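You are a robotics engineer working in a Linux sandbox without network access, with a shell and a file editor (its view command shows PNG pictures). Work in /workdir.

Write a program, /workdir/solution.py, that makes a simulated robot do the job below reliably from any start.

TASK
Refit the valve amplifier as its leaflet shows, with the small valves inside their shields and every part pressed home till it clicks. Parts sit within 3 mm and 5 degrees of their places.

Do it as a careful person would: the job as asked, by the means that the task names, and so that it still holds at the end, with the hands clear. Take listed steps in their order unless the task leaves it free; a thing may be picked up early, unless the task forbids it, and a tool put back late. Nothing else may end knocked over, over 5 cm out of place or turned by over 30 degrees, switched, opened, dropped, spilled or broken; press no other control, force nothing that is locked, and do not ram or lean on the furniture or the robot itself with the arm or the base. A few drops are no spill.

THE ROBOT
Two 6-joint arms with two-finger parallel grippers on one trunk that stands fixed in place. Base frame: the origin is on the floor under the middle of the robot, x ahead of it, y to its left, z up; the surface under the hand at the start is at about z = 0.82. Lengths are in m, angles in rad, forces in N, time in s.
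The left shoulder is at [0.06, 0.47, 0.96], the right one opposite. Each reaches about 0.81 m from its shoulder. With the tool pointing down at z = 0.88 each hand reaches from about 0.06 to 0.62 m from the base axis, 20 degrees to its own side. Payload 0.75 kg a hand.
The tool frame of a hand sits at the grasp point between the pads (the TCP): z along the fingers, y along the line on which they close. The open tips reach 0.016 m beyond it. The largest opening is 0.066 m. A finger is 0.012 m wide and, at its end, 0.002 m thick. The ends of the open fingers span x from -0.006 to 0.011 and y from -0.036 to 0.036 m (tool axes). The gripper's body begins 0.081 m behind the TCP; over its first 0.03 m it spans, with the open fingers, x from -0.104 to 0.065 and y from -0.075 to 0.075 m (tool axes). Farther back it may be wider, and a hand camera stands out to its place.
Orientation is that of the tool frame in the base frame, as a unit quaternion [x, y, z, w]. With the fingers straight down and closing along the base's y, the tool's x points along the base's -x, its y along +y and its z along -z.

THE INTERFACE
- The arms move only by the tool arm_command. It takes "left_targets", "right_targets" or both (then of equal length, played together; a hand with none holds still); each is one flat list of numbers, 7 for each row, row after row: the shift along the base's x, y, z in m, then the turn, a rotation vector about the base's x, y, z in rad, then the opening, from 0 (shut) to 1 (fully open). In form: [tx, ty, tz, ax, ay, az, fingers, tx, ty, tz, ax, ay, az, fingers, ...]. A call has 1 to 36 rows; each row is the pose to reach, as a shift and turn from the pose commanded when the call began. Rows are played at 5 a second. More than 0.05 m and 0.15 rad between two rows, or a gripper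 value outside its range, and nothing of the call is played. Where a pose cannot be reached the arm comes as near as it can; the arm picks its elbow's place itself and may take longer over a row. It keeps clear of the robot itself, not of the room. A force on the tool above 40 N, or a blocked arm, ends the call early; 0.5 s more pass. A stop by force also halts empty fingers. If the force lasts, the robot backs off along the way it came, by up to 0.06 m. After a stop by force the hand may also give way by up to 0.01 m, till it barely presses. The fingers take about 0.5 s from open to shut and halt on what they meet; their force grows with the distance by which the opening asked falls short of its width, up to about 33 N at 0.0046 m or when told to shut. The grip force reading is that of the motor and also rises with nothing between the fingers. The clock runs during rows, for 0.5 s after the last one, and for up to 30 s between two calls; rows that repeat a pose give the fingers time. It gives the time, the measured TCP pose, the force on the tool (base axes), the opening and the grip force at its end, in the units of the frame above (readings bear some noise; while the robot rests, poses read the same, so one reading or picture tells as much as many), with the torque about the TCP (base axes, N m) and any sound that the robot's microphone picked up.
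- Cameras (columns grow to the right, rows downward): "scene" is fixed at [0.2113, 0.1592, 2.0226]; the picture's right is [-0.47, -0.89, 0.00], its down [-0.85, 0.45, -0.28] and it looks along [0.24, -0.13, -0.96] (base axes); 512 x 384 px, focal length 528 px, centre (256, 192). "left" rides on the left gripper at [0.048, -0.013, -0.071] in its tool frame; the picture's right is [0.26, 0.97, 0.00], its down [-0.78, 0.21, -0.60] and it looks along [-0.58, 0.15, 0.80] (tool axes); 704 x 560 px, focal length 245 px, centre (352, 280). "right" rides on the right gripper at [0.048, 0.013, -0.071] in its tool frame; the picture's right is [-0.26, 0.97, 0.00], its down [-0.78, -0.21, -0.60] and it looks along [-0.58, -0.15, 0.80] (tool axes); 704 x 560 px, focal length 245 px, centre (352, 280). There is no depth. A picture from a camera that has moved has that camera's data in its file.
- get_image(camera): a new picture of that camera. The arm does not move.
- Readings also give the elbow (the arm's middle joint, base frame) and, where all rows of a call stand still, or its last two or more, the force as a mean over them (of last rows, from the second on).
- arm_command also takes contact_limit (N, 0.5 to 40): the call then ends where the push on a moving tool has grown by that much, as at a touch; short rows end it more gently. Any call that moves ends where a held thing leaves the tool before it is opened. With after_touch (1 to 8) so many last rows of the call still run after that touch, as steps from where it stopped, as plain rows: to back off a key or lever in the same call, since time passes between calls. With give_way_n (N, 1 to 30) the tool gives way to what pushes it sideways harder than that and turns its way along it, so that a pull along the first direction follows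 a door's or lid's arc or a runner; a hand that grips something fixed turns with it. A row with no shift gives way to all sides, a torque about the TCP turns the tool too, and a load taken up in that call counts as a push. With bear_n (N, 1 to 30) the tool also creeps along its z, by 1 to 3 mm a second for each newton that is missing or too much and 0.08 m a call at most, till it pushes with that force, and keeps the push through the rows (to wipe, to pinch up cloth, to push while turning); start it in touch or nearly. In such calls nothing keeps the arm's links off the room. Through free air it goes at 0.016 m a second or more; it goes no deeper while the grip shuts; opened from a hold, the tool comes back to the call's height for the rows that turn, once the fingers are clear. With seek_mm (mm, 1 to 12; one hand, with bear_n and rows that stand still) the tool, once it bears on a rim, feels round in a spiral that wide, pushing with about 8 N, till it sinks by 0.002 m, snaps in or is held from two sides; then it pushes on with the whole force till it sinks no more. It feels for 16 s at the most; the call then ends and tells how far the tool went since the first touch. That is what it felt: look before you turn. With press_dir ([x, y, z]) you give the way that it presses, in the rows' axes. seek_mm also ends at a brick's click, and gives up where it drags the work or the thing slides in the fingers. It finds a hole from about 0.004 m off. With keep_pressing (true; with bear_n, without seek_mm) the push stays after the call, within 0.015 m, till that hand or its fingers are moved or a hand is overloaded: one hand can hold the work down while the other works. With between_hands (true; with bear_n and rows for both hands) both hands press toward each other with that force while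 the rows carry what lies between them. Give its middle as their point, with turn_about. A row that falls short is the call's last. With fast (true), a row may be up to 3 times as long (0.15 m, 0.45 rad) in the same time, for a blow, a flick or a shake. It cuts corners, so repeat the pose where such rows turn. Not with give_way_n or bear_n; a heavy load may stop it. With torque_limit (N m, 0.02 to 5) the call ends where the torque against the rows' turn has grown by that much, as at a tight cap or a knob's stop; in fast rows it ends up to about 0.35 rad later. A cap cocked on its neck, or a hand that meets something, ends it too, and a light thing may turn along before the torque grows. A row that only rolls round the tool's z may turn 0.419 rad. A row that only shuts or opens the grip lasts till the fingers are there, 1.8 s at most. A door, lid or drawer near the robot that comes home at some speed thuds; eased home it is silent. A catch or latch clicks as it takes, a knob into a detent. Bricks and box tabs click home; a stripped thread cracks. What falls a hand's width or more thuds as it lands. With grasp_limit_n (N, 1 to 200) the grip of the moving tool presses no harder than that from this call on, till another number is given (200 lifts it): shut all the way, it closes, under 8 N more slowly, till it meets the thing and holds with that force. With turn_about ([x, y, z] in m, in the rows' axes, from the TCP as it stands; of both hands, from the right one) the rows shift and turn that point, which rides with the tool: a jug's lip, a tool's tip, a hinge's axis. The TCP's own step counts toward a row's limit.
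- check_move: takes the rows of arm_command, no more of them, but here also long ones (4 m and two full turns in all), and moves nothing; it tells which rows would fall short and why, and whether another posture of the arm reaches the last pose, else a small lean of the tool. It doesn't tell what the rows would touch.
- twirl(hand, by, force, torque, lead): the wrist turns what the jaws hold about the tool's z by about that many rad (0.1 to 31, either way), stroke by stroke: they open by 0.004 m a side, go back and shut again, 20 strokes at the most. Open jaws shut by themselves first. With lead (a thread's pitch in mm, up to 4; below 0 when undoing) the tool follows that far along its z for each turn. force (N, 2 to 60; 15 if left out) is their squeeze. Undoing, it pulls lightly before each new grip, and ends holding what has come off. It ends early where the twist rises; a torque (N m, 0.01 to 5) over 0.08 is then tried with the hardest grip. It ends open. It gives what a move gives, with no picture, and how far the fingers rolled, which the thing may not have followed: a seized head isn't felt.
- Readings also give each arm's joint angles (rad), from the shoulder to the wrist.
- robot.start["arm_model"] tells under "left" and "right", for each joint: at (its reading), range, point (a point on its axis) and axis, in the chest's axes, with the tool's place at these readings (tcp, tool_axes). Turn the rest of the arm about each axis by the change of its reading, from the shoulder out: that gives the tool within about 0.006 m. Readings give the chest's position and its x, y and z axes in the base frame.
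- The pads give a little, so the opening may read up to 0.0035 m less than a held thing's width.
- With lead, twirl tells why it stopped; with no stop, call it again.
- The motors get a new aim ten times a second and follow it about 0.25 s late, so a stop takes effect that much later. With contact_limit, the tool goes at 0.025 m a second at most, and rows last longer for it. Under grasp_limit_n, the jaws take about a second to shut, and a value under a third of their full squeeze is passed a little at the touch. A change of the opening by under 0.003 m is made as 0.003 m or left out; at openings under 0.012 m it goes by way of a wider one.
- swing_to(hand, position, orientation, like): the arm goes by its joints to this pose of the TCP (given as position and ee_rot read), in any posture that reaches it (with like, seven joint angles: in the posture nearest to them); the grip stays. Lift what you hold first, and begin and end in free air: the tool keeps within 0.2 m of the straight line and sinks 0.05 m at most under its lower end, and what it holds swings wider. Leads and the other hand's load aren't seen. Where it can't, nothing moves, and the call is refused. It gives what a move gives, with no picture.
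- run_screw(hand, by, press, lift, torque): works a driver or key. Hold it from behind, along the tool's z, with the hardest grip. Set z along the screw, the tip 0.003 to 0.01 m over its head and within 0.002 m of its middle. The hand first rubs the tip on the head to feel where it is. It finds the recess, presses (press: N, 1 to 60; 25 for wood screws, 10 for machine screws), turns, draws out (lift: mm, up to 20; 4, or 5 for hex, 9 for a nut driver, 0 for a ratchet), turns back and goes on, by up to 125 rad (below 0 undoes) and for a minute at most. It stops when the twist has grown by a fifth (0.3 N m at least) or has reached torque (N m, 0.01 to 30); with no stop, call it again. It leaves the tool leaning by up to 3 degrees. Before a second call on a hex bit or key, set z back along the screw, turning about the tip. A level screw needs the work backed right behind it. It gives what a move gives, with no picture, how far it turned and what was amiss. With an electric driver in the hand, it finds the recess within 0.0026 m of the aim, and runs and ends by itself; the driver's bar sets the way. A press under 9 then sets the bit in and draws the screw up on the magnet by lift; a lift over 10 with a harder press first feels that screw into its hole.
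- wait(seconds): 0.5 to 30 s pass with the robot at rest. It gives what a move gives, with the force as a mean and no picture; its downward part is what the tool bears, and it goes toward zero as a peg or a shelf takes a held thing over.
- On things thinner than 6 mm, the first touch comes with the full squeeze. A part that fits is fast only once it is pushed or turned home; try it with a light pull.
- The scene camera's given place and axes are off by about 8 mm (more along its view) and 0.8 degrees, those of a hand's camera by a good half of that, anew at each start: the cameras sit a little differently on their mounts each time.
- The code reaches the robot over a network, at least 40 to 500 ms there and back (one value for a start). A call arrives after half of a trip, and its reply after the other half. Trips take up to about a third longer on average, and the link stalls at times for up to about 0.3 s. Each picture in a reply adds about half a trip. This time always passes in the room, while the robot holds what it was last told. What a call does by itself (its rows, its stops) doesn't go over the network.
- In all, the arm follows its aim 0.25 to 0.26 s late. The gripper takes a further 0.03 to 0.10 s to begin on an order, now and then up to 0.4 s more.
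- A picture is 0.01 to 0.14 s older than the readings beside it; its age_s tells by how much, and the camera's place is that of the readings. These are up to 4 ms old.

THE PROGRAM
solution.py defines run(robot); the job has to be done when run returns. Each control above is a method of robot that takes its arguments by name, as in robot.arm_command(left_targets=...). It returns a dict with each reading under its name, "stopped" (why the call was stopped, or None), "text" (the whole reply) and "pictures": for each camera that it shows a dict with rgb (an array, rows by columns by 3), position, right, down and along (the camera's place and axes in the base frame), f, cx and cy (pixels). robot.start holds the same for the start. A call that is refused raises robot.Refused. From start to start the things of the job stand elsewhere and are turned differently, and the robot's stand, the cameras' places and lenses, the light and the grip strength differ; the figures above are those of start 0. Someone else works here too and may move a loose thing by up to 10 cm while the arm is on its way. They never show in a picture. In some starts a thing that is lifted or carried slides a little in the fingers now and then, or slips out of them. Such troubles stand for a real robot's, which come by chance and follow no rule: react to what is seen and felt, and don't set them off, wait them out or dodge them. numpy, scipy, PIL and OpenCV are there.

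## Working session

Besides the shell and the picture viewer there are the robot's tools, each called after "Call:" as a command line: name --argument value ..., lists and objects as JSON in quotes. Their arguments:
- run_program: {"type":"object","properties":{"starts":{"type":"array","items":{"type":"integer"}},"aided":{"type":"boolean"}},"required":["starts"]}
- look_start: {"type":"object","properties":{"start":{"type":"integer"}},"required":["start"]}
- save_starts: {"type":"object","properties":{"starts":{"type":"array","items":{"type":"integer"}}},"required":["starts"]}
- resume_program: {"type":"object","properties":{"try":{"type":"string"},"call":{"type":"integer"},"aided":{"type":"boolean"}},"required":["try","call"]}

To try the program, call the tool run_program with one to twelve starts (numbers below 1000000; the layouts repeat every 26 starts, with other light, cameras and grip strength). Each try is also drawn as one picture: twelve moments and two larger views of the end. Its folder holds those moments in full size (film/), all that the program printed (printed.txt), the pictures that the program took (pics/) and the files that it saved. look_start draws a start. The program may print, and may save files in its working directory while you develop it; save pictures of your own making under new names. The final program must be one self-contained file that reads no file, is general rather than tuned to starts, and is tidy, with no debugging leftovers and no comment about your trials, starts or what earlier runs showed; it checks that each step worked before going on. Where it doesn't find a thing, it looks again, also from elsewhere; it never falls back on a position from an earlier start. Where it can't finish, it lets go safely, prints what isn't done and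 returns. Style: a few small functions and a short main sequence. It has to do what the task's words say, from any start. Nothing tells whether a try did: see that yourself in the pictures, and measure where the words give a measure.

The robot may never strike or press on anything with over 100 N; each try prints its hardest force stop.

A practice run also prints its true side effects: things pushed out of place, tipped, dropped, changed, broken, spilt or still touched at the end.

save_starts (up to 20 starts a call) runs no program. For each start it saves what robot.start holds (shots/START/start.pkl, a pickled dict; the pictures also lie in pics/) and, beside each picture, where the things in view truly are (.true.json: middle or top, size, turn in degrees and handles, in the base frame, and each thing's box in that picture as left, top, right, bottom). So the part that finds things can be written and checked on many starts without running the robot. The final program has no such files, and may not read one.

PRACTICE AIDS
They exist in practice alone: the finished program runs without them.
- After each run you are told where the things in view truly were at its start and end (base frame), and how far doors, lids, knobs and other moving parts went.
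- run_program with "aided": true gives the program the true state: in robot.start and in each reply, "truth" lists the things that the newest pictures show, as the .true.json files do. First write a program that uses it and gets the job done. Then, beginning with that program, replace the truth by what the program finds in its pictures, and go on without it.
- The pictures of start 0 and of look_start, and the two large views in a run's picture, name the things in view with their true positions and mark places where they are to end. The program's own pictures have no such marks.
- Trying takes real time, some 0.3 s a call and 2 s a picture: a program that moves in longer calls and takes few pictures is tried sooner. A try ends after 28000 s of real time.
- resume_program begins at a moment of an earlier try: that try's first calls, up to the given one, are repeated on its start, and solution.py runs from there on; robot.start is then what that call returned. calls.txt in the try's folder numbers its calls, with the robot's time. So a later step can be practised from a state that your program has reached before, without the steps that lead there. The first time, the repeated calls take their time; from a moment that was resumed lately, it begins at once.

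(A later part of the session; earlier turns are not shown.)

```bash
cd /workdir && cat src/f_sight.py src/g_find.py
```

```text
# ---------------------------------------------------------------- what a picture says

# Brightness, warmth and redness beside the wood's: their means, their spreads, and the share that looks like background.
MATERIALS = {
    "chrome": (-0.6, -0.35, 0.11, 0.65, 0.17, 0.07, 0.2), "getter": (-0.95, -0.41, 0.13, 0.7, 0.16, 0.05, 0.18),
    "steel": (0.15, -0.41, 0.14, 0.55, 0.11, 0.04, 0.1), "lid": (0.35, -0.35, 0.15, 0.3, 0.1, 0.04, 0.1),
    "mirror": (-0.44, -0.12, 0.04, 0.38, 0.17, 0.06, 0.4), "hollow": (-1.1, -0.54, 0.12, 0.7, 0.2, 0.07, 0.05),
    "glass": (-0.5, -0.32, 0.08, 0.38, 0.13, 0.04, 0.3), "anode": (-0.78, -0.38, 0.08, 0.33, 0.13, 0.04, 0.06),
    "black": (-1.7, -0.35, 0.06, 0.45, 0.22, 0.1, 0.06), "red": (-1.45, 0.44, 0.58, 0.45, 0.2, 0.22, 0.05),
    "ruby": (-1.0, 0.77, 1.36, 0.45, 0.38, 0.5, 0.05), "blue": (-1.0, -1.1, 0.32, 0.5, 0.35, 0.08, 0.05),
    "cream": (0.28, -0.18, 0.03, 0.36, 0.07, 0.04, 0.4), "brown": (-1.28, 0.04, 0.33, 0.42, 0.2, 0.13, 0.05),
    "brass": (-0.5, 0.48, -0.35, 0.65, 0.18, 0.13, 0.15)}
CODES = {material: code for code, material in enumerate(MATERIALS)}
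WOOD = [(0, 0.03, -0.01, 0.18, 0.06, 0.025), (-0.3, -0.04, 0.02, 0.55, 0.08, 0.035)]
WOOD_COLOUR, SHADE = np.float32([4.93, 1.49, -0.16]), (-1.0, -0.22, 0.06, 0.45, 0.1, 0.04)
PAINTS = [(-0.7, -0.56, 0.09, 0.55, 0.17, 0.08), (0.3, -0.29, 0.13, 0.28, 0.09, 0.03), (-0.9, -0.4, 0, 0.7, 0.3, 0.2)]
SIGHT_ANGLES = np.linspace(0.01, np.pi - 0.01, 46)


def likelihood(colours, material):
    mean, spread = np.array(material[:6], np.float32).reshape(2, 3)
    gaps = (colours - mean) / spread
    return (1 + dot(gaps, gaps) / 6) ** -4.5 / spread.prod()


def block_depth(camera, rays, pose, block):
    """How far along the view each ray enters a block."""
    turn, bounds = rot_z(pose[2]), MM * np.array([block[:2], block[2:4], (-9, block[4])])
    start = (camera.place - [pose[0], pose[1], TABLE]) @ turn
    along = np.moveaxis(rays @ turn, -1, 0) + 1e-9
    crossings = [(bounds[k, :, None, None] - start[k]) / along[k] for k in range(3)]
    enters, leaves = np.max([c.min(0) for c in crossings], 0), np.min([c.max(0) for c in crossings], 0)
    return np.where((enters < leaves) & (enters > 0), enters, np.inf)


class View(Camera):
    """A calibrated picture with the evidence in it."""

    def __init__(self, camera, mask):
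        super().__init__(camera.place, camera.axes, camera.focal, camera.rgb)
        self.mask = mask
        self.find_edges()

    def shows(self, points):
        return self.sample(self.mask, points[None])[0] > 0

    def logarithm(self):
        return np.log(cv2.GaussianBlur(self.rgb.astype(np.float32), (0, 0), 0.8) + 8)

    def find_edges(self):
        """The edges' strength times the cosine and sine of twice their normal's angle."""
        dx, dy = (cv2.Sobel(self.logarithm(), -1, *order, scale=1 / 8) for order in ((1, 0), (0, 1)))
        doubled = np.stack([dot(dx, dx) - dot(dy, dy), 2 * dot(dx, dy)], -1)
        strength = np.sqrt(norm(doubled)) + 1e-6
        crest = (strength / cv2.dilate(strength, np.ones((3, 3)))) ** 3
        edges = doubled * (self.mask * crest / strength / (strength + 0.06))[..., None]
        self.edges = [(127 * cv2.GaussianBlur(edges, (0, 0), blur)).astype(np.int8) for blur in (0.6, 2.0)]

    def colours(self, bench):
        """Sets how far off the solid things are. Gives each pixel's colour, whether it ought to show wood,
        and whether that lies in the chassis's shade."""
        size = self.rgb.shape[1::-1]
        rays = self.ray(np.stack(np.meshgrid(*[np.arange(1.5, n, 4) for n in size]), -1))
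        table = (self.place[2] - TABLE) / np.maximum(-rays[..., 2], 1e-3)
        wood = np.min([table] + [block_depth(self, rays, pose, BOARD_BLOCK) for pose in bench.boards.values()], 0)
        fixed = np.min([block_depth(self, rays, *fixture) for fixture in bench.fixtures()], 0)
        self.depth = np.minimum(wood, fixed).astype(np.float32)
        x, y = (self.place[k] + rays[..., k] * wood - bench.room[k] for k in range(2))
        wooden = cv2.erode(np.uint8((wood < fixed) & (wood < 0.7) & (abs(x + 0.11) < 0.29)), np.ones((2, 2)))
        wooden, shaded = (cv2.resize(np.uint8(mask), size, interpolation=cv2.INTER_NEAREST) > 0
                          for mask in (wooden, (abs(x) < 0.11) & (abs(y) < 0.18)))
        colours = self.logarithm() @ np.float32([[0.33, 1.07, 1], [0.34, 0.07, -2], [0.33, -0.93, 1]])
        sample = colours[wooden & (self.mask > 0)]
        return colours - (np.median(sample, 0) if len(sample) > 2000 else WOOD_COLOUR), wooden, shaded

    def study(self, bench):
        """Sets how much likelier each material is at each pixel than the background."""
        colours, wooden, shaded = (image[::2, ::2] for image in self.colours(bench))
        background = np.mean([likelihood(colours, wood) for wood in WOOD], 0) + 0.5 * shaded * likelihood(colours, SHADE)
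        background += ~wooden * np.mean([likelihood(colours, paint) for paint in PAINTS], 0)
        self.odds = np.zeros((len(MATERIALS),) + wooden.shape, np.int8)
        for code, material in enumerate(MATERIALS.values()):
            odds = material[6] + (1 - material[6]) * (likelihood(colours, material) + 0.3) / (background + 0.3)
            telling = wooden & (self.rgb[::2, ::2, 0] < 250) | (abs(material[2]) > 0.2)
            self.odds[code] = 127 * np.tanh(np.log(np.where(telling, odds, np.minimum(odds, 1.5))) / 2.5)

    def without(self, parts, skins=()):
        """The same view with these things explained: they hide what is behind them and support nothing else."""
        view = copy.copy(self)
        view.depth, covered = self.depth.copy(), np.zeros(self.odds.shape[1:], np.uint8)
        for skin in [part.skin(4 * MM) for part in parts] + list(skins):
            depths = (skin - self.place) @ self.axes[:, 2]
            if depths.min() > 0.01:
                cv2.fillConvexPoly(covered, cv2.convexHull(np.int32(self.pixel(skin) / 2)), 1)
                for third in np.array_split(np.arange(len(skin)), 3):
                    outline = cv2.convexHull(np.int32(self.pixel(skin[max(third[0] - 12, 0):third[-1] + 12]) / 4))
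                    view.depth = np.minimum(view.depth, cv2.fillConvexPoly(view.depth.copy(), outline, depths[third].mean()))
        view.odds = np.where(covered, np.clip(self.odds, -60, 20), self.odds)
        return view

    def locate(self, points):
        """The points' pixels, their rows and columns, and whether nothing hides them."""
        v = (points - self.place.astype(np.float32)) @ self.axes.astype(np.float32)
        pixels = v[..., :2] / np.maximum(v[..., 2:], 1e-3) * np.float32(self.focal) + self.middle.astype(np.float32)
        columns, rows = (np.clip(pixels[..., k] + 0.5, 0, self.mask.shape[1 - k] - 1).astype(int) for k in range(2))
        return pixels, rows, columns, (self.mask[rows, columns] > 0) & (v[..., 2] < self.depth[rows >> 2, columns >> 2] + 0.003)

    def edge_along(self, rows, columns, directions, coarse):
        """Up to 1 where an edge runs in the given direction, down to -1 where one runs across it."""
        (dx, dy), (cosine, sine) = np.moveaxis(directions, -1, 0), np.moveaxis(self.edges[coarse][rows, columns], -1, 0)
        return (cosine * (dy * dy - dx * dx) - sine * (2 * dx * dy)) / (127 * (dx * dx + dy * dy) + 1e-6)


def look(arm):
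    return View(arm.look(), hand_mask(arm.eye, arm.width + MM))


@functools.cache
def appearance(kind, count=96):
    """For each angle between its axis and the line of sight: points on its faces with their materials and area,
    and points on its contours with their directions and length. The eye is in the x-z plane."""
    heights = np.arange(0, kind.length, 0.2 * MM)
    opaque = np.max([np.interp(heights, (a[0], b[0]), (a[1], b[1]), 0, 0)
                     for a, b, material in kind.pieces if material != "glass"], 0)
    around = np.linspace(0, 2 * np.pi, 48, endpoint=False)
    faces, rims, sides = [], [], []
    for a, b, material in kind.pieces:
        count_along, (dh, dr) = int(norm(b - a) / (1.5 * MM)) + 1, unit(b - a)
        piece = norm(b - a) / count_along
        for h, r in a + (b - a) * (np.arange(count_along)[:, None] + 0.5) / count_along:
            faces += [(*(r * out + h * UP), *(dh * out - dr * UP), piece * r * around[1], CODES[material])
                      for out in level(around)]
            sides += [(h, r, dh, dr, piece)] * int(dh > 0.05)
        rims += [(*(a[1] * out + a[0] * UP), *np.cross(UP, out), a[1] * around[1]) for out in level(around)]
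    faces, rims, (h, r, dh, dr, piece) = np.array(faces), np.array(rims), np.tile(np.array(sides).T, 2)

    def sampled(rows, weights, eye):
        ray = rows[:, None, :3] + unit(eye - rows[:, None, :3]) * MM * np.array([1.5, 3, 5, 8, 12, 17, 24, 33, 45, 60])[:, None]
        hidden = np.any(norm(ray[..., :2]) < np.interp(ray[..., 2], heights, opaque, 0, 0) - 0.3 * MM, 1)
        total = np.cumsum(weights * ~hidden)
        return rows[np.searchsorted(total, (np.arange(count) + 0.5) / count * total[-1])], total[-1]

    table = []
    for angle in SIGHT_ANGLES:
        eye = 0.16 * np.array([np.sin(angle), 0, np.cos(angle)]) + kind.length / 2 * UP
        cosine = (r + dr * (eye[2] - h) / dh) / eye[0]
        out = level(np.arccos(np.clip(cosine, -1, 1)) * np.repeat([1, -1], len(h) // 2))
        lines = np.vstack([rims, np.c_[r[:, None] * out + h[:, None] * UP, dr[:, None] * out + dh[:, None] * UP,
                                       piece * (abs(cosine) < 1)]])
        face, area = sampled(faces, faces[:, 6] * dot(faces[:, 3:6], unit(eye - faces[:, :3])).clip(0), eye)
        line, length = sampled(lines, lines[:, 6] * norm(np.cross(lines[:, 3:6], unit(eye - lines[:, :3]))), eye)
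        ray, shiny = unit(face[:, :3] - eye), np.isin(face[:, 7], [CODES["steel"], CODES["chrome"]])
        reflected = (ray - 2 * dot(ray, face[:, 3:6])[:, None] * face[:, 3:6]) * shiny[:, None]
        table.append((np.vstack([face[:, :3], line[:, :3], line[:, :3] + MM * line[:, 3:6]]), reflected, face[:, 7], area, length))
    points, reflected, materials, area, length = map(np.array, zip(*table))
    return points.astype(np.float32), reflected.astype(np.float32), materials.astype(int), area / MM ** 2, length / MM


def evidence(view, kind, middles, axes, coarse=False):
    """For poses of a part: the support from colours and from edges in one view, and the most that each could be."""
    points, reflected, materials, area, length = appearance(kind)
    sight = view.place - middles
    which = np.rint(np.arccos(dot(unit(sight), axes).clip(-1, 1)) / np.pi * (len(SIGHT_ANGLES) - 1)).astype(int)
    across = unit(np.cross(axes, sight))
    frames = np.stack([np.cross(across, axes), across, axes], 1).astype(np.float32)
    feet = (middles - axes * kind.length / 2).astype(np.float32)
    pixels, rows, columns, seen = view.locate(feet[:, None] + points[which] @ frames)
    face, line, ahead = (slice(k * materials.shape[1], (k + 1) * materials.shape[1]) for k in range(3))
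    materials = np.where((reflected[which] @ frames[..., 2:])[..., 0] < 0, CODES["mirror"], materials[which])
    colour = view.odds[materials, rows[:, face] >> 1, columns[:, face] >> 1] * seen[:, face]
    edge = view.edge_along(rows[:, line], columns[:, line], pixels[:, ahead] - pixels[:, line], coarse) * seen[:, line]
    weight = np.minimum(0.18 / norm(sight), 1.2) ** 2
    return weight * np.array([area[which] * colour.mean(1) / 127, length[which] * edge.mean(1),
                              area[which] * seen[:, face].mean(1), length[which] * seen[:, line].mean(1)])


# ---------------------------------------------------------------- finding the boards and the parts

def in_batches(score, poses):
    return np.concatenate([score(poses[first:first + 1500]) for first in range(0, len(poses), 1500)])


def climb(score, starts, spread, rounds, tries=48):
    """Improves each of several starts by trying ever closer round the best of the last tries."""
    rng, middles = np.random.default_rng(0), np.array(starts, float)
    spreads = np.broadcast_to(spread, middles.shape)
    for _ in range(rounds):
        trials = middles[:, None] + spreads[:, None] * rng.normal(size=(len(middles), tries, middles.shape[1]))
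        scores = in_batches(score, trials.reshape(-1, middles.shape[1])).reshape(-1, tries)
        best = np.take_along_axis(trials, np.argsort(-scores)[:, :tries // 6, None], 1)
        spreads = 0.35 * spreads + 0.65 * np.sqrt(np.mean((best - middles[:, None]) ** 2, 1))
        middles = best.mean(1)
    return middles


def best_apart(poses, scores, count, scale):
    """The best poses, leaving out those near a better one."""
    chosen, scores = [], scores.copy()
    while len(chosen) < count and np.isfinite(scores.max()):
        chosen.append(poses[np.argmax(scores)])
        scores[norm((poses - chosen[-1]) / scale) < 1] = -np.inf
    return np.array(chosen)


def top_view(views, bench, corner, size):
    """Brightness and yellowness at the boards' height, as the median of the views."""
    grid, layers = level_grid(corner, (size, size), BOARD), []
    for view in views:
        colours = view.sample(view.colours(bench)[0].astype(np.float32), grid)
        layers.append(np.ma.masked_array(colours, np.dstack([~view.locate(grid)[3]] * 3)))
    brightness, warmth, redness = np.moveaxis(np.ma.median(np.ma.stack(layers), 0).filled(np.nan), -1, 0)
    return cv2.GaussianBlur(brightness, (0, 0), 0.8), cv2.GaussianBlur(warmth - 0.22 * brightness - 2 * redness, (0, 0), 1.5)


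def find_board(views, bench, holes, middle):
    """The pose of a board near this place: its top is brighter and yellower than its surroundings and its holes."""
    corner = middle - 0.2
    brightness, yellowness = top_view(views, bench, corner, 400)
    normals = np.repeat(level(np.arange(4) * np.pi / 2), [14, 10, 14, 10], 0)
    shares = np.concatenate([np.linspace(-0.94, 0.94, n) for n in (14, 10, 14, 10)])
    rim = (normals + shares[:, None] * np.cross(UP, normals)) * MM * (BOARD_BLOCK[1], BOARD_BLOCK[3], 0)
    beside = (holes[:, None] + 0.02 * level(np.arange(0.8, 6, 1.57))).reshape(-1, 3)

    def step(image, high, low, poses, scale):
        cells = (placed(np.vstack([high, low]), poses * [1, 1, 0], rot_z(poses[:, 2]))[..., :2] - corner) / MM
        values = cv2.remap(image, *cells.T[::-1].astype(np.float32), cv2.INTER_LINEAR, borderValue=np.nan)
        return np.nansum(np.tanh((values[:len(high)] - values[len(high):]) / scale), 0)

    def score(gap, tint):
        return lambda poses: (step(brightness, rim - gap * normals, rim + gap * normals, poses, 0.15)
                              + step(brightness, beside, np.repeat(holes, 4, 0), poses, 0.5)
                              + tint * step(yellowness, rim - 2 * gap * normals, rim + 2 * gap * normals, poses, 0.1))

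    shifts = np.arange(-0.125, 0.126, 0.005)
    poses = np.r_[middle, 0] + np.array(combinations(shifts, shifts, np.arange(-0.8, 0.8, 0.05))).T
    poses = best_apart(poses, in_batches(score(4 * MM, 0.5), poses), 12, [0.012, 0.012, 0.12])
    poses = climb(score(2 * MM, 0.5), poses, [0.003, 0.003, 0.03], 6)
    return climb(score(MM, 0), poses[[np.argmax(score(2 * MM, 0.5)(poses))]], [0.002, 0.002, 0.01], 6, 120)[0]


def support(views, kind, poses, coarse):
    """The evidence for poses (middle and axis) of a part, summed over the views."""
    sums = np.zeros((4, len(poses)))
    for view in views:
        inside = np.all(abs(view.pixel(poses[:, :3]) - view.middle) < view.middle + 30, 1)
        inside &= norm(poses[:, :3] - view.place) < 0.5
        if inside.any():
            sums[:, inside] += evidence(view, kind, poses[inside, :3], unit(poses[inside, 3:]), coarse)
    return sums


def rating(sums, kind, coarse):
    """Evidence as a share of the most that it could be, with a view's worth of doubt."""
    colour, edge, area, length = sums
    area_once, length_once = (np.mean(values) for values in appearance(kind)[3:])
    share = 0.6 if coarse else 0.35
    return share * colour / (area + area_once) + (1 - share) * 1.8 * edge / (length + length_once)


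def likeness(views, kind, poses, coarse=False):
    """How well the views bear out poses of a part: from 0.2 on it is plainly there."""
    return rating(support(views, kind, poses, coarse), kind, coarse)


def fit(views, kind, poses, spreads):
    """The best of these poses after improving each, and its likeness."""
    rough, fine = (functools.partial(likeness, views, kind, coarse=coarse) for coarse in (True, False))
    poses = climb(fine, climb(rough, poses, spreads, 3), 0.5 * np.asarray(spreads), 5)
    scores = fine(poses)
    return poses[np.argmax(scores)], scores.max()


def part_at(kind, pose):
    return Part(kind, pose[:3] - unit(pose[3:]) * kind.length / 2, unit(pose[3:]))


def fits_in(kind, ground, poses):
    """Whether the part's core is clear of other things at these poses."""
    core = (kind.skin(12 * MM) - kind.length / 2 * UP) * 0.65
    points = placed(core, poses[:, :3], frame_along(unit(poses[:, 3:])))
    return np.all(points[..., 2] > ground.height(points) - 3 * MM, 1)


def resting_poses(views, kind, ground, places):
    """The likelier of the ways in which a part could stand or lie at these places."""
    marks = [(CODES[material], (a[0] + b[0]) / 2, norm(b - a)) for a, b, material in kind.pieces
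             if max(a[1], b[1]) > 0.004 and material not in ("chrome", "glass")]
    codes, heights, sizes = map(np.array, zip(*marks))
    overhanging = places[ground.height(places, -2) > ground.height(places) + 0.01]
    surface = np.r_[ground.height(places), ground.height(overhanging, -2)]
    places, half, poses = np.vstack([places, overhanging]), kind.length / 2, []
    lying, in_board = level(np.arange(16) * np.pi / 8), (abs(surface - BOARD) < MM) & (kind.rack > 0)
    # The middle's height, the height and the place along the axis of a telling spot, the axes, and where.
    ways = [(half, 2 * half - 0.004, 0, [UP, -UP][:1 + kind.flat_top], surface < DECK + MM),
            (kind.radius, kind.radius, np.average(heights, weights=sizes) - half, lying, surface < DECK + MM),
            (half - kind.rack, 2 * half - kind.rack - 0.004, 0, [UP], in_board)]
    for height, spot_height, along, axes, free in ways:
        spots, odds, count = np.c_[places, surface + spot_height][free], 0, 0.5
        for view in views:
            _, rows, columns, seen = view.locate(spots)
            seen = seen * np.minimum(0.18 / norm(spots - view.place), 1) ** 2
            odds, count = odds + seen * view.odds[codes[:, None], rows >> 1, columns >> 1].max(0), count + seen
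        best = spots[np.argsort(-odds / count)[:300 if len(axes) > 2 else 1000]] + (height - spot_height) * UP
        poses += [np.c_[best - along * axis, np.tile(axis, (len(best), 1))] for axis in axes]
    return np.vstack(poses)


def settle_pose(views, kind, ground, poses, hints):
    """The best fit near these poses and its likeness; standing or lying unless it plainly leans."""
    poses = np.vstack([poses, *[part_at(kind, pose).turned_over().pose for pose in poses if abs(pose[5]) < 0.5]])
    pose, score = fit(views, kind, poses, [0.003, 0.003, 0, 0, 0, 0] + (abs(poses[:, 5:]) < 0.5) * [0, 0, 0, 0.15, 0.15, 0])
    tipped = [np.r_[pose[:3] + 0.003 * UP, rot(0.6 * level(head)) @ unit(pose[3:])] for head in np.arange(0, 6, 1.05)]
    leaning, leaning_score = fit(views, kind, np.vstack([pose, *tipped, *hints]), [0.004] * 3 + [0.2] * 3)
    if leaning_score > score + 0.07 and fits_in(kind, ground, leaning[None])[0]:
        at_rest = np.r_[leaning[:2], pose[2], unit(leaning[3:]) * ([1, 1, 0] if pose[5] == 0 else [0, 0, 1])]
        hardly = abs(leaning[2] - pose[2]) < 0.004 and norm(at_rest[3:]) > 0.995
        pose, score = at_rest if hardly else leaning, leaning_score
    return part_at(kind, pose), score


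def search(views, kind, ground, places, hints=()):
    """The likeliest part of a kind at any of these places, and its likeness."""
    poses = resting_poses(views, kind, ground, places)
    poses = poses[fits_in(kind, ground, poses)]
    if not len(poses):
        return Part(kind, [*places[0], TABLE], UP), 0
    scores = in_batches(functools.partial(likeness, views, kind, coarse=True), poses)
    starts = [best_apart(poses[group], scores[group], 8, [0.016, 0.016, 0.005, 3, 3, 1])
              for group in (poses[:, 5] == 0, poses[:, 5] != 0) if group.any()]
    return settle_pose(views, kind, ground, np.vstack(starts), hints)


def find_parts(views, bench, kinds, places, least):
    """Adds a part to the bench for each of these kinds that the views show, the plainest first."""
    kinds, guesses = list(kinds), {}
    views = [view.without(bench.parts) for view in views]
    while kinds:
        ground = bench.relief()
        guesses = {kind: guesses.get(kind) or search(views, kind, ground, places) for kind in dict.fromkeys(kinds)}
        part, score = max(guesses.values(), key=lambda g: (g[1] > least) + g[1] * (g[0].kind.length * g[0].kind.radius) ** 0.3)
        if score < least:
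            break
        bench.parts.append(part)
        kinds.remove(part.kind)
        views = [view.without([part]) for view in views]
        guesses = {kind: guess for kind, guess in guesses.items() if norm(guess[0].middle - part.middle) > 0.06}
    return guesses


def weight_of_evidence(views, part):
    """All that speaks for a part, with each view free to be a little off."""
    steps, total = MM * np.arange(-2, 2.1, 0.5), 0
    area_once, length_once = (np.mean(values) for values in appearance(part.kind)[3:])
    for view in views:
        middles = part.middle + np.array(combinations(steps, steps, [0])).T @ frame_along(unit(view.place - part.middle)).T
        colour, edge, _, length = evidence(view, part.kind, middles, np.tile(part.axis, (len(middles), 1)))
        total += np.max(0.35 * colour / area_once + 1.17 * (edge - 0.1 * length) / length_once)
    return total


def right_way_round(views, part):
    """The part or the same end for end, whichever the views bear out, and by what margin."""
    standing = abs(part.axis[2]) > 0.999
    if standing and not part.kind.flat_top:
        return part, np.inf
    spreads = [0.002, 0.002, 0] + [0.03 * (not standing)] * 2 + [0]
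    other = part_at(part.kind, part.pose * [1, 1, 1, -1, -1, -1]) if standing else part.turned_over()
    ways = [part_at(part.kind, fit(views, part.kind, way.pose[None], spreads)[0]) for way in (part, other)]
    margin = weight_of_evidence(views, ways[0]) - weight_of_evidence(views, ways[1])
    return ways[int(margin < 0)], abs(margin)


def places_round(middle, radius):
    steps = np.arange(-radius, radius + MM, 0.003 if radius < 0.04 else 0.005)
    return middle[:2] + np.array(combinations(steps, steps)).T


def track_chassis(views, bench, spread):
    """The chassis's pose near where it was, by its sockets, spindles and seated parts, and their likeness."""
    marks = bench.landmarks()

    def sums(poses, coarse):
        middles = placed(np.array([middle for _, middle in marks]), poses * [1, 1, 0], rot_z(poses[:, 2]))
        return sum(support(views, kind, np.c_[middles[:, k], np.tile(UP, (len(poses), 1))], coarse)
                   for k, (kind, _) in enumerate(marks))

    def score(poses, coarse=False):
        return rating(np.maximum(sums(poses, coarse), in_sight), SOCKET, coarse)

    rough, poses = functools.partial(score, coarse=True), bench.chassis[None]
    in_sight = sums(poses, False) * [[0], [0], [0.8], [0.8]] - [[np.inf], [np.inf], [0], [0]]
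    if spread:
        shifts = np.arange(-spread, spread, 0.007)
        around = poses + np.array(combinations(shifts, shifts, np.arange(-0.3, 0.31, 0.075))).T
        poses = np.vstack([poses, best_apart(around, in_batches(rough, around), 10, [0.01, 0.01, 0.1])])
    poses = climb(score, climb(rough, poses, [0.003, 0.003, 0.02], 4), [0.001, 0.001, 0.008], 5)
    return poses[np.argmax(score(poses))], score(poses).max()


def is_seated(views, bench, step):
    """Whether the views show the part of a step at its place rather than what would be there without it."""
    seat, bare = bench.seat(step), copy.copy(bench)
    bare.done = [other for other in bench.done if other != step]
    kind, middle = min(bare.landmarks(), key=lambda mark: norm(mark[1][:2] - LEAFLET[step][1]))
    views = [view.without([part for part in bare.all_parts() if norm((part.foot - seat.foot)[:2]) > 0.01]) for view in views]
    there, gone = (fit(views, part.kind, part.pose[None], [0.001, 0.001, 0, 0, 0, 0])[1]
                   for part in (seat, part_at(kind, np.r_[on_chassis(bench.chassis, middle), UP])))
    return there > min(gone, 0.15) - 0.03


def aligned(view, bench, spot):
    """The view shifted so that it shows the chassis where it is known to be, above all near a spot."""
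    across = frame_along(unit(view.place - spot))[:, :2].T
    marks = [(kind, on_chassis(bench.chassis, middle)) for kind, middle in bench.landmarks()]

    def score(shifts):
        sums = sum(support([view], kind, np.c_[middle + shifts @ across, np.tile(UP, (len(shifts), 1))], False)
                   / (1 + (norm((middle - spot)[:2]) / 0.07) ** 2) for kind, middle in marks)
        return rating(sums, SOCKET, False) - 0.01 * norm(shifts / 0.002) ** 2

    shifted = copy.copy(view)
    shifted.place = view.place - climb(score, np.zeros((1, 2)), 0.0015, 5, 96)[0] @ across
    return shifted


def fit_held(views, held, place, axes, jostled):
    """How a part truly sits in a hand, and its likeness. It slides between the pads, hardly across them,
    and it turns between them only when jostled."""
    pads = PAD_MIDDLE + held.kind.depth * UP

    def slipped(slips):
        turns = rot_y(slips[:, 3])
        return pads + turns @ (held.middle - pads) + slips[:, :3], dot(turns, (held.axis + slips[:, 4:] * [0, 1, 0])[:, None])

    def score(slips, coarse=False):
        middles, turned = slipped(slips)
        unlikely = 0.012 * np.log1p(norm(slips[:, [0, 2]] / 0.002) ** 2) + 0.01 * norm(slips[:, [1, 4]] / [0.0015, 0.02]) ** 2
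        unlikely += np.minimum((0.008 if jostled else 0.025) * np.log1p((slips[:, 3] / 0.025) ** 2), 0.12)
        return likeness(views, held.kind, np.c_[place + middles @ axes.T, turned @ axes.T], coarse) - unlikely

    along, turn = combinations([-0.008, 0, 0.008], np.arange(-3, 3.1, 0.3) if jostled else [-0.25, 0, 0.25])
    slips, spreads = np.c_[along[:, None] * held.axis, turn, 0 * turn], np.array([0.003, 0.0007, 0.003, 0.08, 0.01])
    slips = np.vstack([0 * spreads, climb(functools.partial(score, coarse=True), slips, spreads, 4)])
    slips = climb(score, slips[np.argsort(-score(slips))[:10]], 0.45 * spreads, 6)
    best = slips[[np.argmax(score(slips))]]
    return part_at(held.kind, np.hstack(slipped(best * [1, 1, 1, 1, 0]))[0]), score(best)[0]
```

```bash
cd /workdir && cat src/h_plan.py
```

```text
# ---------------------------------------------------------------- planning how to hold a part

GAPS = ((4.5 * MM, 0), (2.5 * MM, 1.5))  # between an open finger and the part, each with its cost
SPINS = np.radians(np.arange(0, 360, 10))
BY_THE_TIPS = 14.5 * MM  # the depth of a grip for tight places
MOVE_COST = 3


def width_across(held):
    """How wide a part is between the jaws."""
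    return held.kind.length if abs(held.axis[1]) > 0.7 else 2 * held.kind.radius


@functools.cache
def grips(kind):
    """The ways to hold a kind of part, each as its pose in the tool's frame."""
    ways = [(rot_y(angle) @ UP, height) for angle in SPINS for height in kind.holds]
    ways += [(np.array([0.0, side, 0]), kind.length / 2) for side in (1, -1) if kind.length < 2 * kind.radius]
    return [Part(kind, PAD_MIDDLE + depth * UP - height * axis, axis) for depth in (kind.depth, BY_THE_TIPS)
            for axis, height in ways]


def tool_poses(helds, target, spins):
    """The tool's places and axes that bring each held part to the target, for each spin about its axis."""
    frames = frame_along(np.array([held.axis for held in helds]))
    axes = (frame_along(target.axis) @ rot_z(spins)) @ np.swapaxes(frames, 1, 2)[:, None]
    return target.foot - dot(axes, np.array([held.foot for held in helds])[:, None, None]), axes


def pose_near(arm, held, target, q):
    """The joint angles that bring a held part to the target, turning the tool least from where it is at q."""
    axes = arm.forward(q)[1]
    axes = rot(np.cross(axes @ held.axis, target.axis)) @ axes
    return arm.inverse(target.foot - axes @ held.foot, axes)


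def crowding(room):
    return np.interp(room / MM, [0, 1, 2, 4, 7, 12], [9, 6, 3.5, 1.4, 0.4, 0], np.inf)


def finger_cost(relief, places, axes, openings):
    """Fingertips may come close to what is under them, but want room to their sides."""
    points = np.concatenate([placed(FINGER * [1, side, 1], places + side * openings[:, None] / 2 * axes[..., 1], axes)
                             for side in (1, -1)], 1)
    over = (points[..., 2] - relief.height(points)).min(1)
    return crowding(relief.clearance(points + 5 * MM * UP).min(1)) + np.interp(over / MM, [0.5, 3], [1, 0], np.inf)


def hand_cost(arm, relief, places, axes, openings, lift):
    """For tool poses: the joint angles, the best of the openings, and how awkward each is."""
    q = arm.inverse(places, axes)
    ok = abs(arm.inverse(places + lift, axes) - q).max(1) < 0.7
    cost, opening, (_, shoulder, elbow, twist, wrist, roll) = np.full(len(q), np.inf), np.zeros(len(q)), q[ok].T
    places, axes = places[ok], axes[ok]
    finger = np.array([finger_cost(relief, places, axes, width[ok]) + extra for width, extra in openings])
    opening[ok] = np.choose(finger.argmin(0), [width[ok] for width, _ in openings])
    cost[ok] = (finger.min(0) + np.interp(shoulder, [1, 1.2], [0, 2]) + np.interp(elbow, [0.45, 0.9], [1.5, 0])
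                + np.interp(wrist, [0.2, 0.55, 1.7, 2.1], [1.2, 0, 0, 1]) + 0.15 * (abs(twist) + abs(roll)) + 1 + axes[:, 2, 2])
    free = np.isfinite(cost)
    cost[free] += crowding(room_along(arm, relief, BODY * [1, arm.side, 1], q[free]).min(1) - 5 * MM)
    return q, opening, cost + CHANCE.uniform(0, 0.2, len(q))


class Holds:
    """For each way to hold a part at a pose: the arm's best joint angles, the opening, and the cost."""

    def __init__(self, arm, relief, helds, target, lift):
        places, axes = tool_poses(helds, target, SPINS)
        widths = np.repeat([width_across(held) for held in helds], len(SPINS))
        rated = hand_cost(arm, relief, places.reshape(-1, 3), axes.reshape(-1, 3, 3),
                          [(widths + 2 * gap, extra) for gap, extra in GAPS], lift * UP)
        best = rated[2].reshape(len(helds), -1).argmin(1) + len(SPINS) * np.arange(len(helds))
        self.q, self.opening, self.cost = (values[best] for values in rated)


def lift_from(part):
    """How far a part has to go straight up to be free."""
    if part.axis[2] > 0.9 and part.foot[2] > DECK:
        return part.kind.travel + 0.012
    return part.kind.rack * (part.axis[2] > 0.9) + 0.012


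def stopovers(bench, relief, kind):
    """Poses on the free table in front, where a part can be set down to be taken anew."""
    poses = []
    for y in (0, 0.17, -0.17):
        spots = np.array(combinations(bench.room[0] - np.array([0.19, 0.22, 0.26]), y + np.array([0, 0.04, -0.04]), [0])).T
        around = spots[:, None] + np.vstack([radius * level(SPINS) for radius in (0, 0.025, 0.05)])
        for spot in spots[relief.height(around, -1).max(1) < TABLE + MM][:1]:
            poses += [Part(kind, spot + TABLE * UP, UP)] * kind.stands
            poses += [Part(kind, spot + (TABLE + kind.radius) * UP - kind.length / 2 * axis, axis)
                      for axis in level(np.arange(8) * np.pi / 4)]
    return poses


def plan_move(arms, bench, part, goal):
    """The cheapest way to bring a part to its goal: the cost, and the arm, grip and pose of its first leg."""
    relief, helds = bench.relief(without=[part]), grips(part.kind)

    def costs(pose):
        weak = np.repeat([0, np.inf if pose is goal else 1.5], len(helds) // 2)
        return np.concatenate([Holds(arm, relief, helds, pose, lift_from(pose)).cost + weak for arm in arms])

    poses, table = [goal], [costs(goal)]
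    start = costs(part)
    if np.isfinite(start.min()) and (start + table[0]).min() > start.min() + table[0].min() + MOVE_COST:
        poses += stopovers(bench, relief, part.kind)
        table += [costs(pose) for pose in poses[1:]]
    table = np.array(table)
    legs = (table[:, None] + table).min(2) + MOVE_COST
    to_go = np.r_[0, legs[1:, 0]]
    for _ in range(2):
        to_go = np.minimum(to_go, (legs + to_go).min(1))
    total = start + table + to_go[:, None] + MOVE_COST
    pose, choice = np.unravel_index(np.argmin(total), total.shape)
    return total.min(), arms[choice // len(helds)], helds[choice % len(helds)], poses[pose]


def grip_cost(arms, relief, part):
    helds = grips(part.kind)
    weak = np.repeat([0, 3], len(helds) // 2)
    return min(np.min(Holds(arm, relief, helds, part, lift_from(part)).cost + weak) for arm in arms)


def pushing_poses(arm, part, way):
    """Poses of the shut hand just behind a part, for pushing it this way."""
    head, lean, roll, rise = combinations(np.arange(-1.2, 1.3, 0.4), np.arange(0, 1.1, 0.15), SPINS[::3], [-0.4, 0.1, 0.5])
    axes = tool_axes(heading(part.middle - arm.shoulder) + head, lean) @ rot_z(roll)
    near = np.isfinite(arm.inverse(part.middle - 0.02 * (way + axes[..., 2]), axes)[:, 0])
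    axes, rise, frame = axes[near], rise[near], np.array([way, np.cross(UP, way), UP])
    skin, tips = (part.skin(MM) - part.middle) @ frame.T, np.vstack(fingers(0)) @ np.swapaxes(axes, 1, 2)
    half_height = np.ptp(skin[:, 2]) / 2
    places = (np.minimum(rise * half_height, 0.008) - tips[..., 2].min(1))[:, None] * UP
    places -= (axes[..., 2] * 0.012 + axes @ PAD_MIDDLE) * [1, 1, 0]
    tips = (tips + places[:, None]) @ frame.T

    def cells(points):
        return tuple(np.rint(points[..., k] / MM + 100).astype(int).clip(0, 200) for k in (1, 2))

    back = np.ones((201, 201))
    np.minimum.at(back, cells(skin), skin[:, 0])
    gaps = minimum_filter(back, 3)[cells(tips)] - tips[..., 0]
    _, aside, above = tips[np.arange(len(tips)), gaps.argmin(1)].T
    cost = np.where((abs(aside) < 0.009) & (gaps.min(1) < 0.1), 3 * np.maximum(above / half_height, 0), np.inf)
    return part.middle + places + (gaps.min(1) - 3 * MM)[:, None] * way, axes, cost


def plan_push(arms, bench, part):
    """The cheapest push that brings a part to where it can be gripped: cost, arm, first pose and shift."""
    relief, best = bench.relief(without=[part]), (np.inf, None, None, None)
    core = part.middle + (part.skin(3 * MM) - part.middle) * 0.85
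    for way in level(heading(part.axis) + np.arange(12) * np.pi / 6):
        swept = core + np.arange(0.005, 0.126, 0.005)[:, None, None] * way
        free = 0.005 * np.sum(np.cumprod(np.all(swept[..., 2] > relief.height(swept), 1)))
        lengths = [length for length in (0.025, 0.045, 0.07, 0.095, 0.12) if length <= free]
        for arm in arms if lengths else ():
            places, axes, cost = pushing_poses(arm, part, way)
            shut, gone = [(np.zeros(len(places)), 0)], 0
            q, _, worst = hand_cost(arm, relief, places, axes, shut, 0.02 * UP)
            for length in lengths:
                for gone in np.arange(gone + 0.012, length + 0.004, 0.012):
                    alive = worst + cost < best[0]
                    worst[alive] = np.maximum(worst[alive], hand_cost(
                        arm, relief, places[alive] + gone * way, axes[alive], [(shut[0][0][alive], 0)], -gone * way)[2])
                total = np.min(worst + cost, initial=np.inf) + 15 * length
                if total < best[0]:
                    total += grip_cost(arms, relief, Part(part.kind, part.foot + length * way, part.axis))
                if total < best[0]:
                    best = (total, arm, q[np.argmin(worst + cost)], (length + 3 * MM) * way)
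    return best
```

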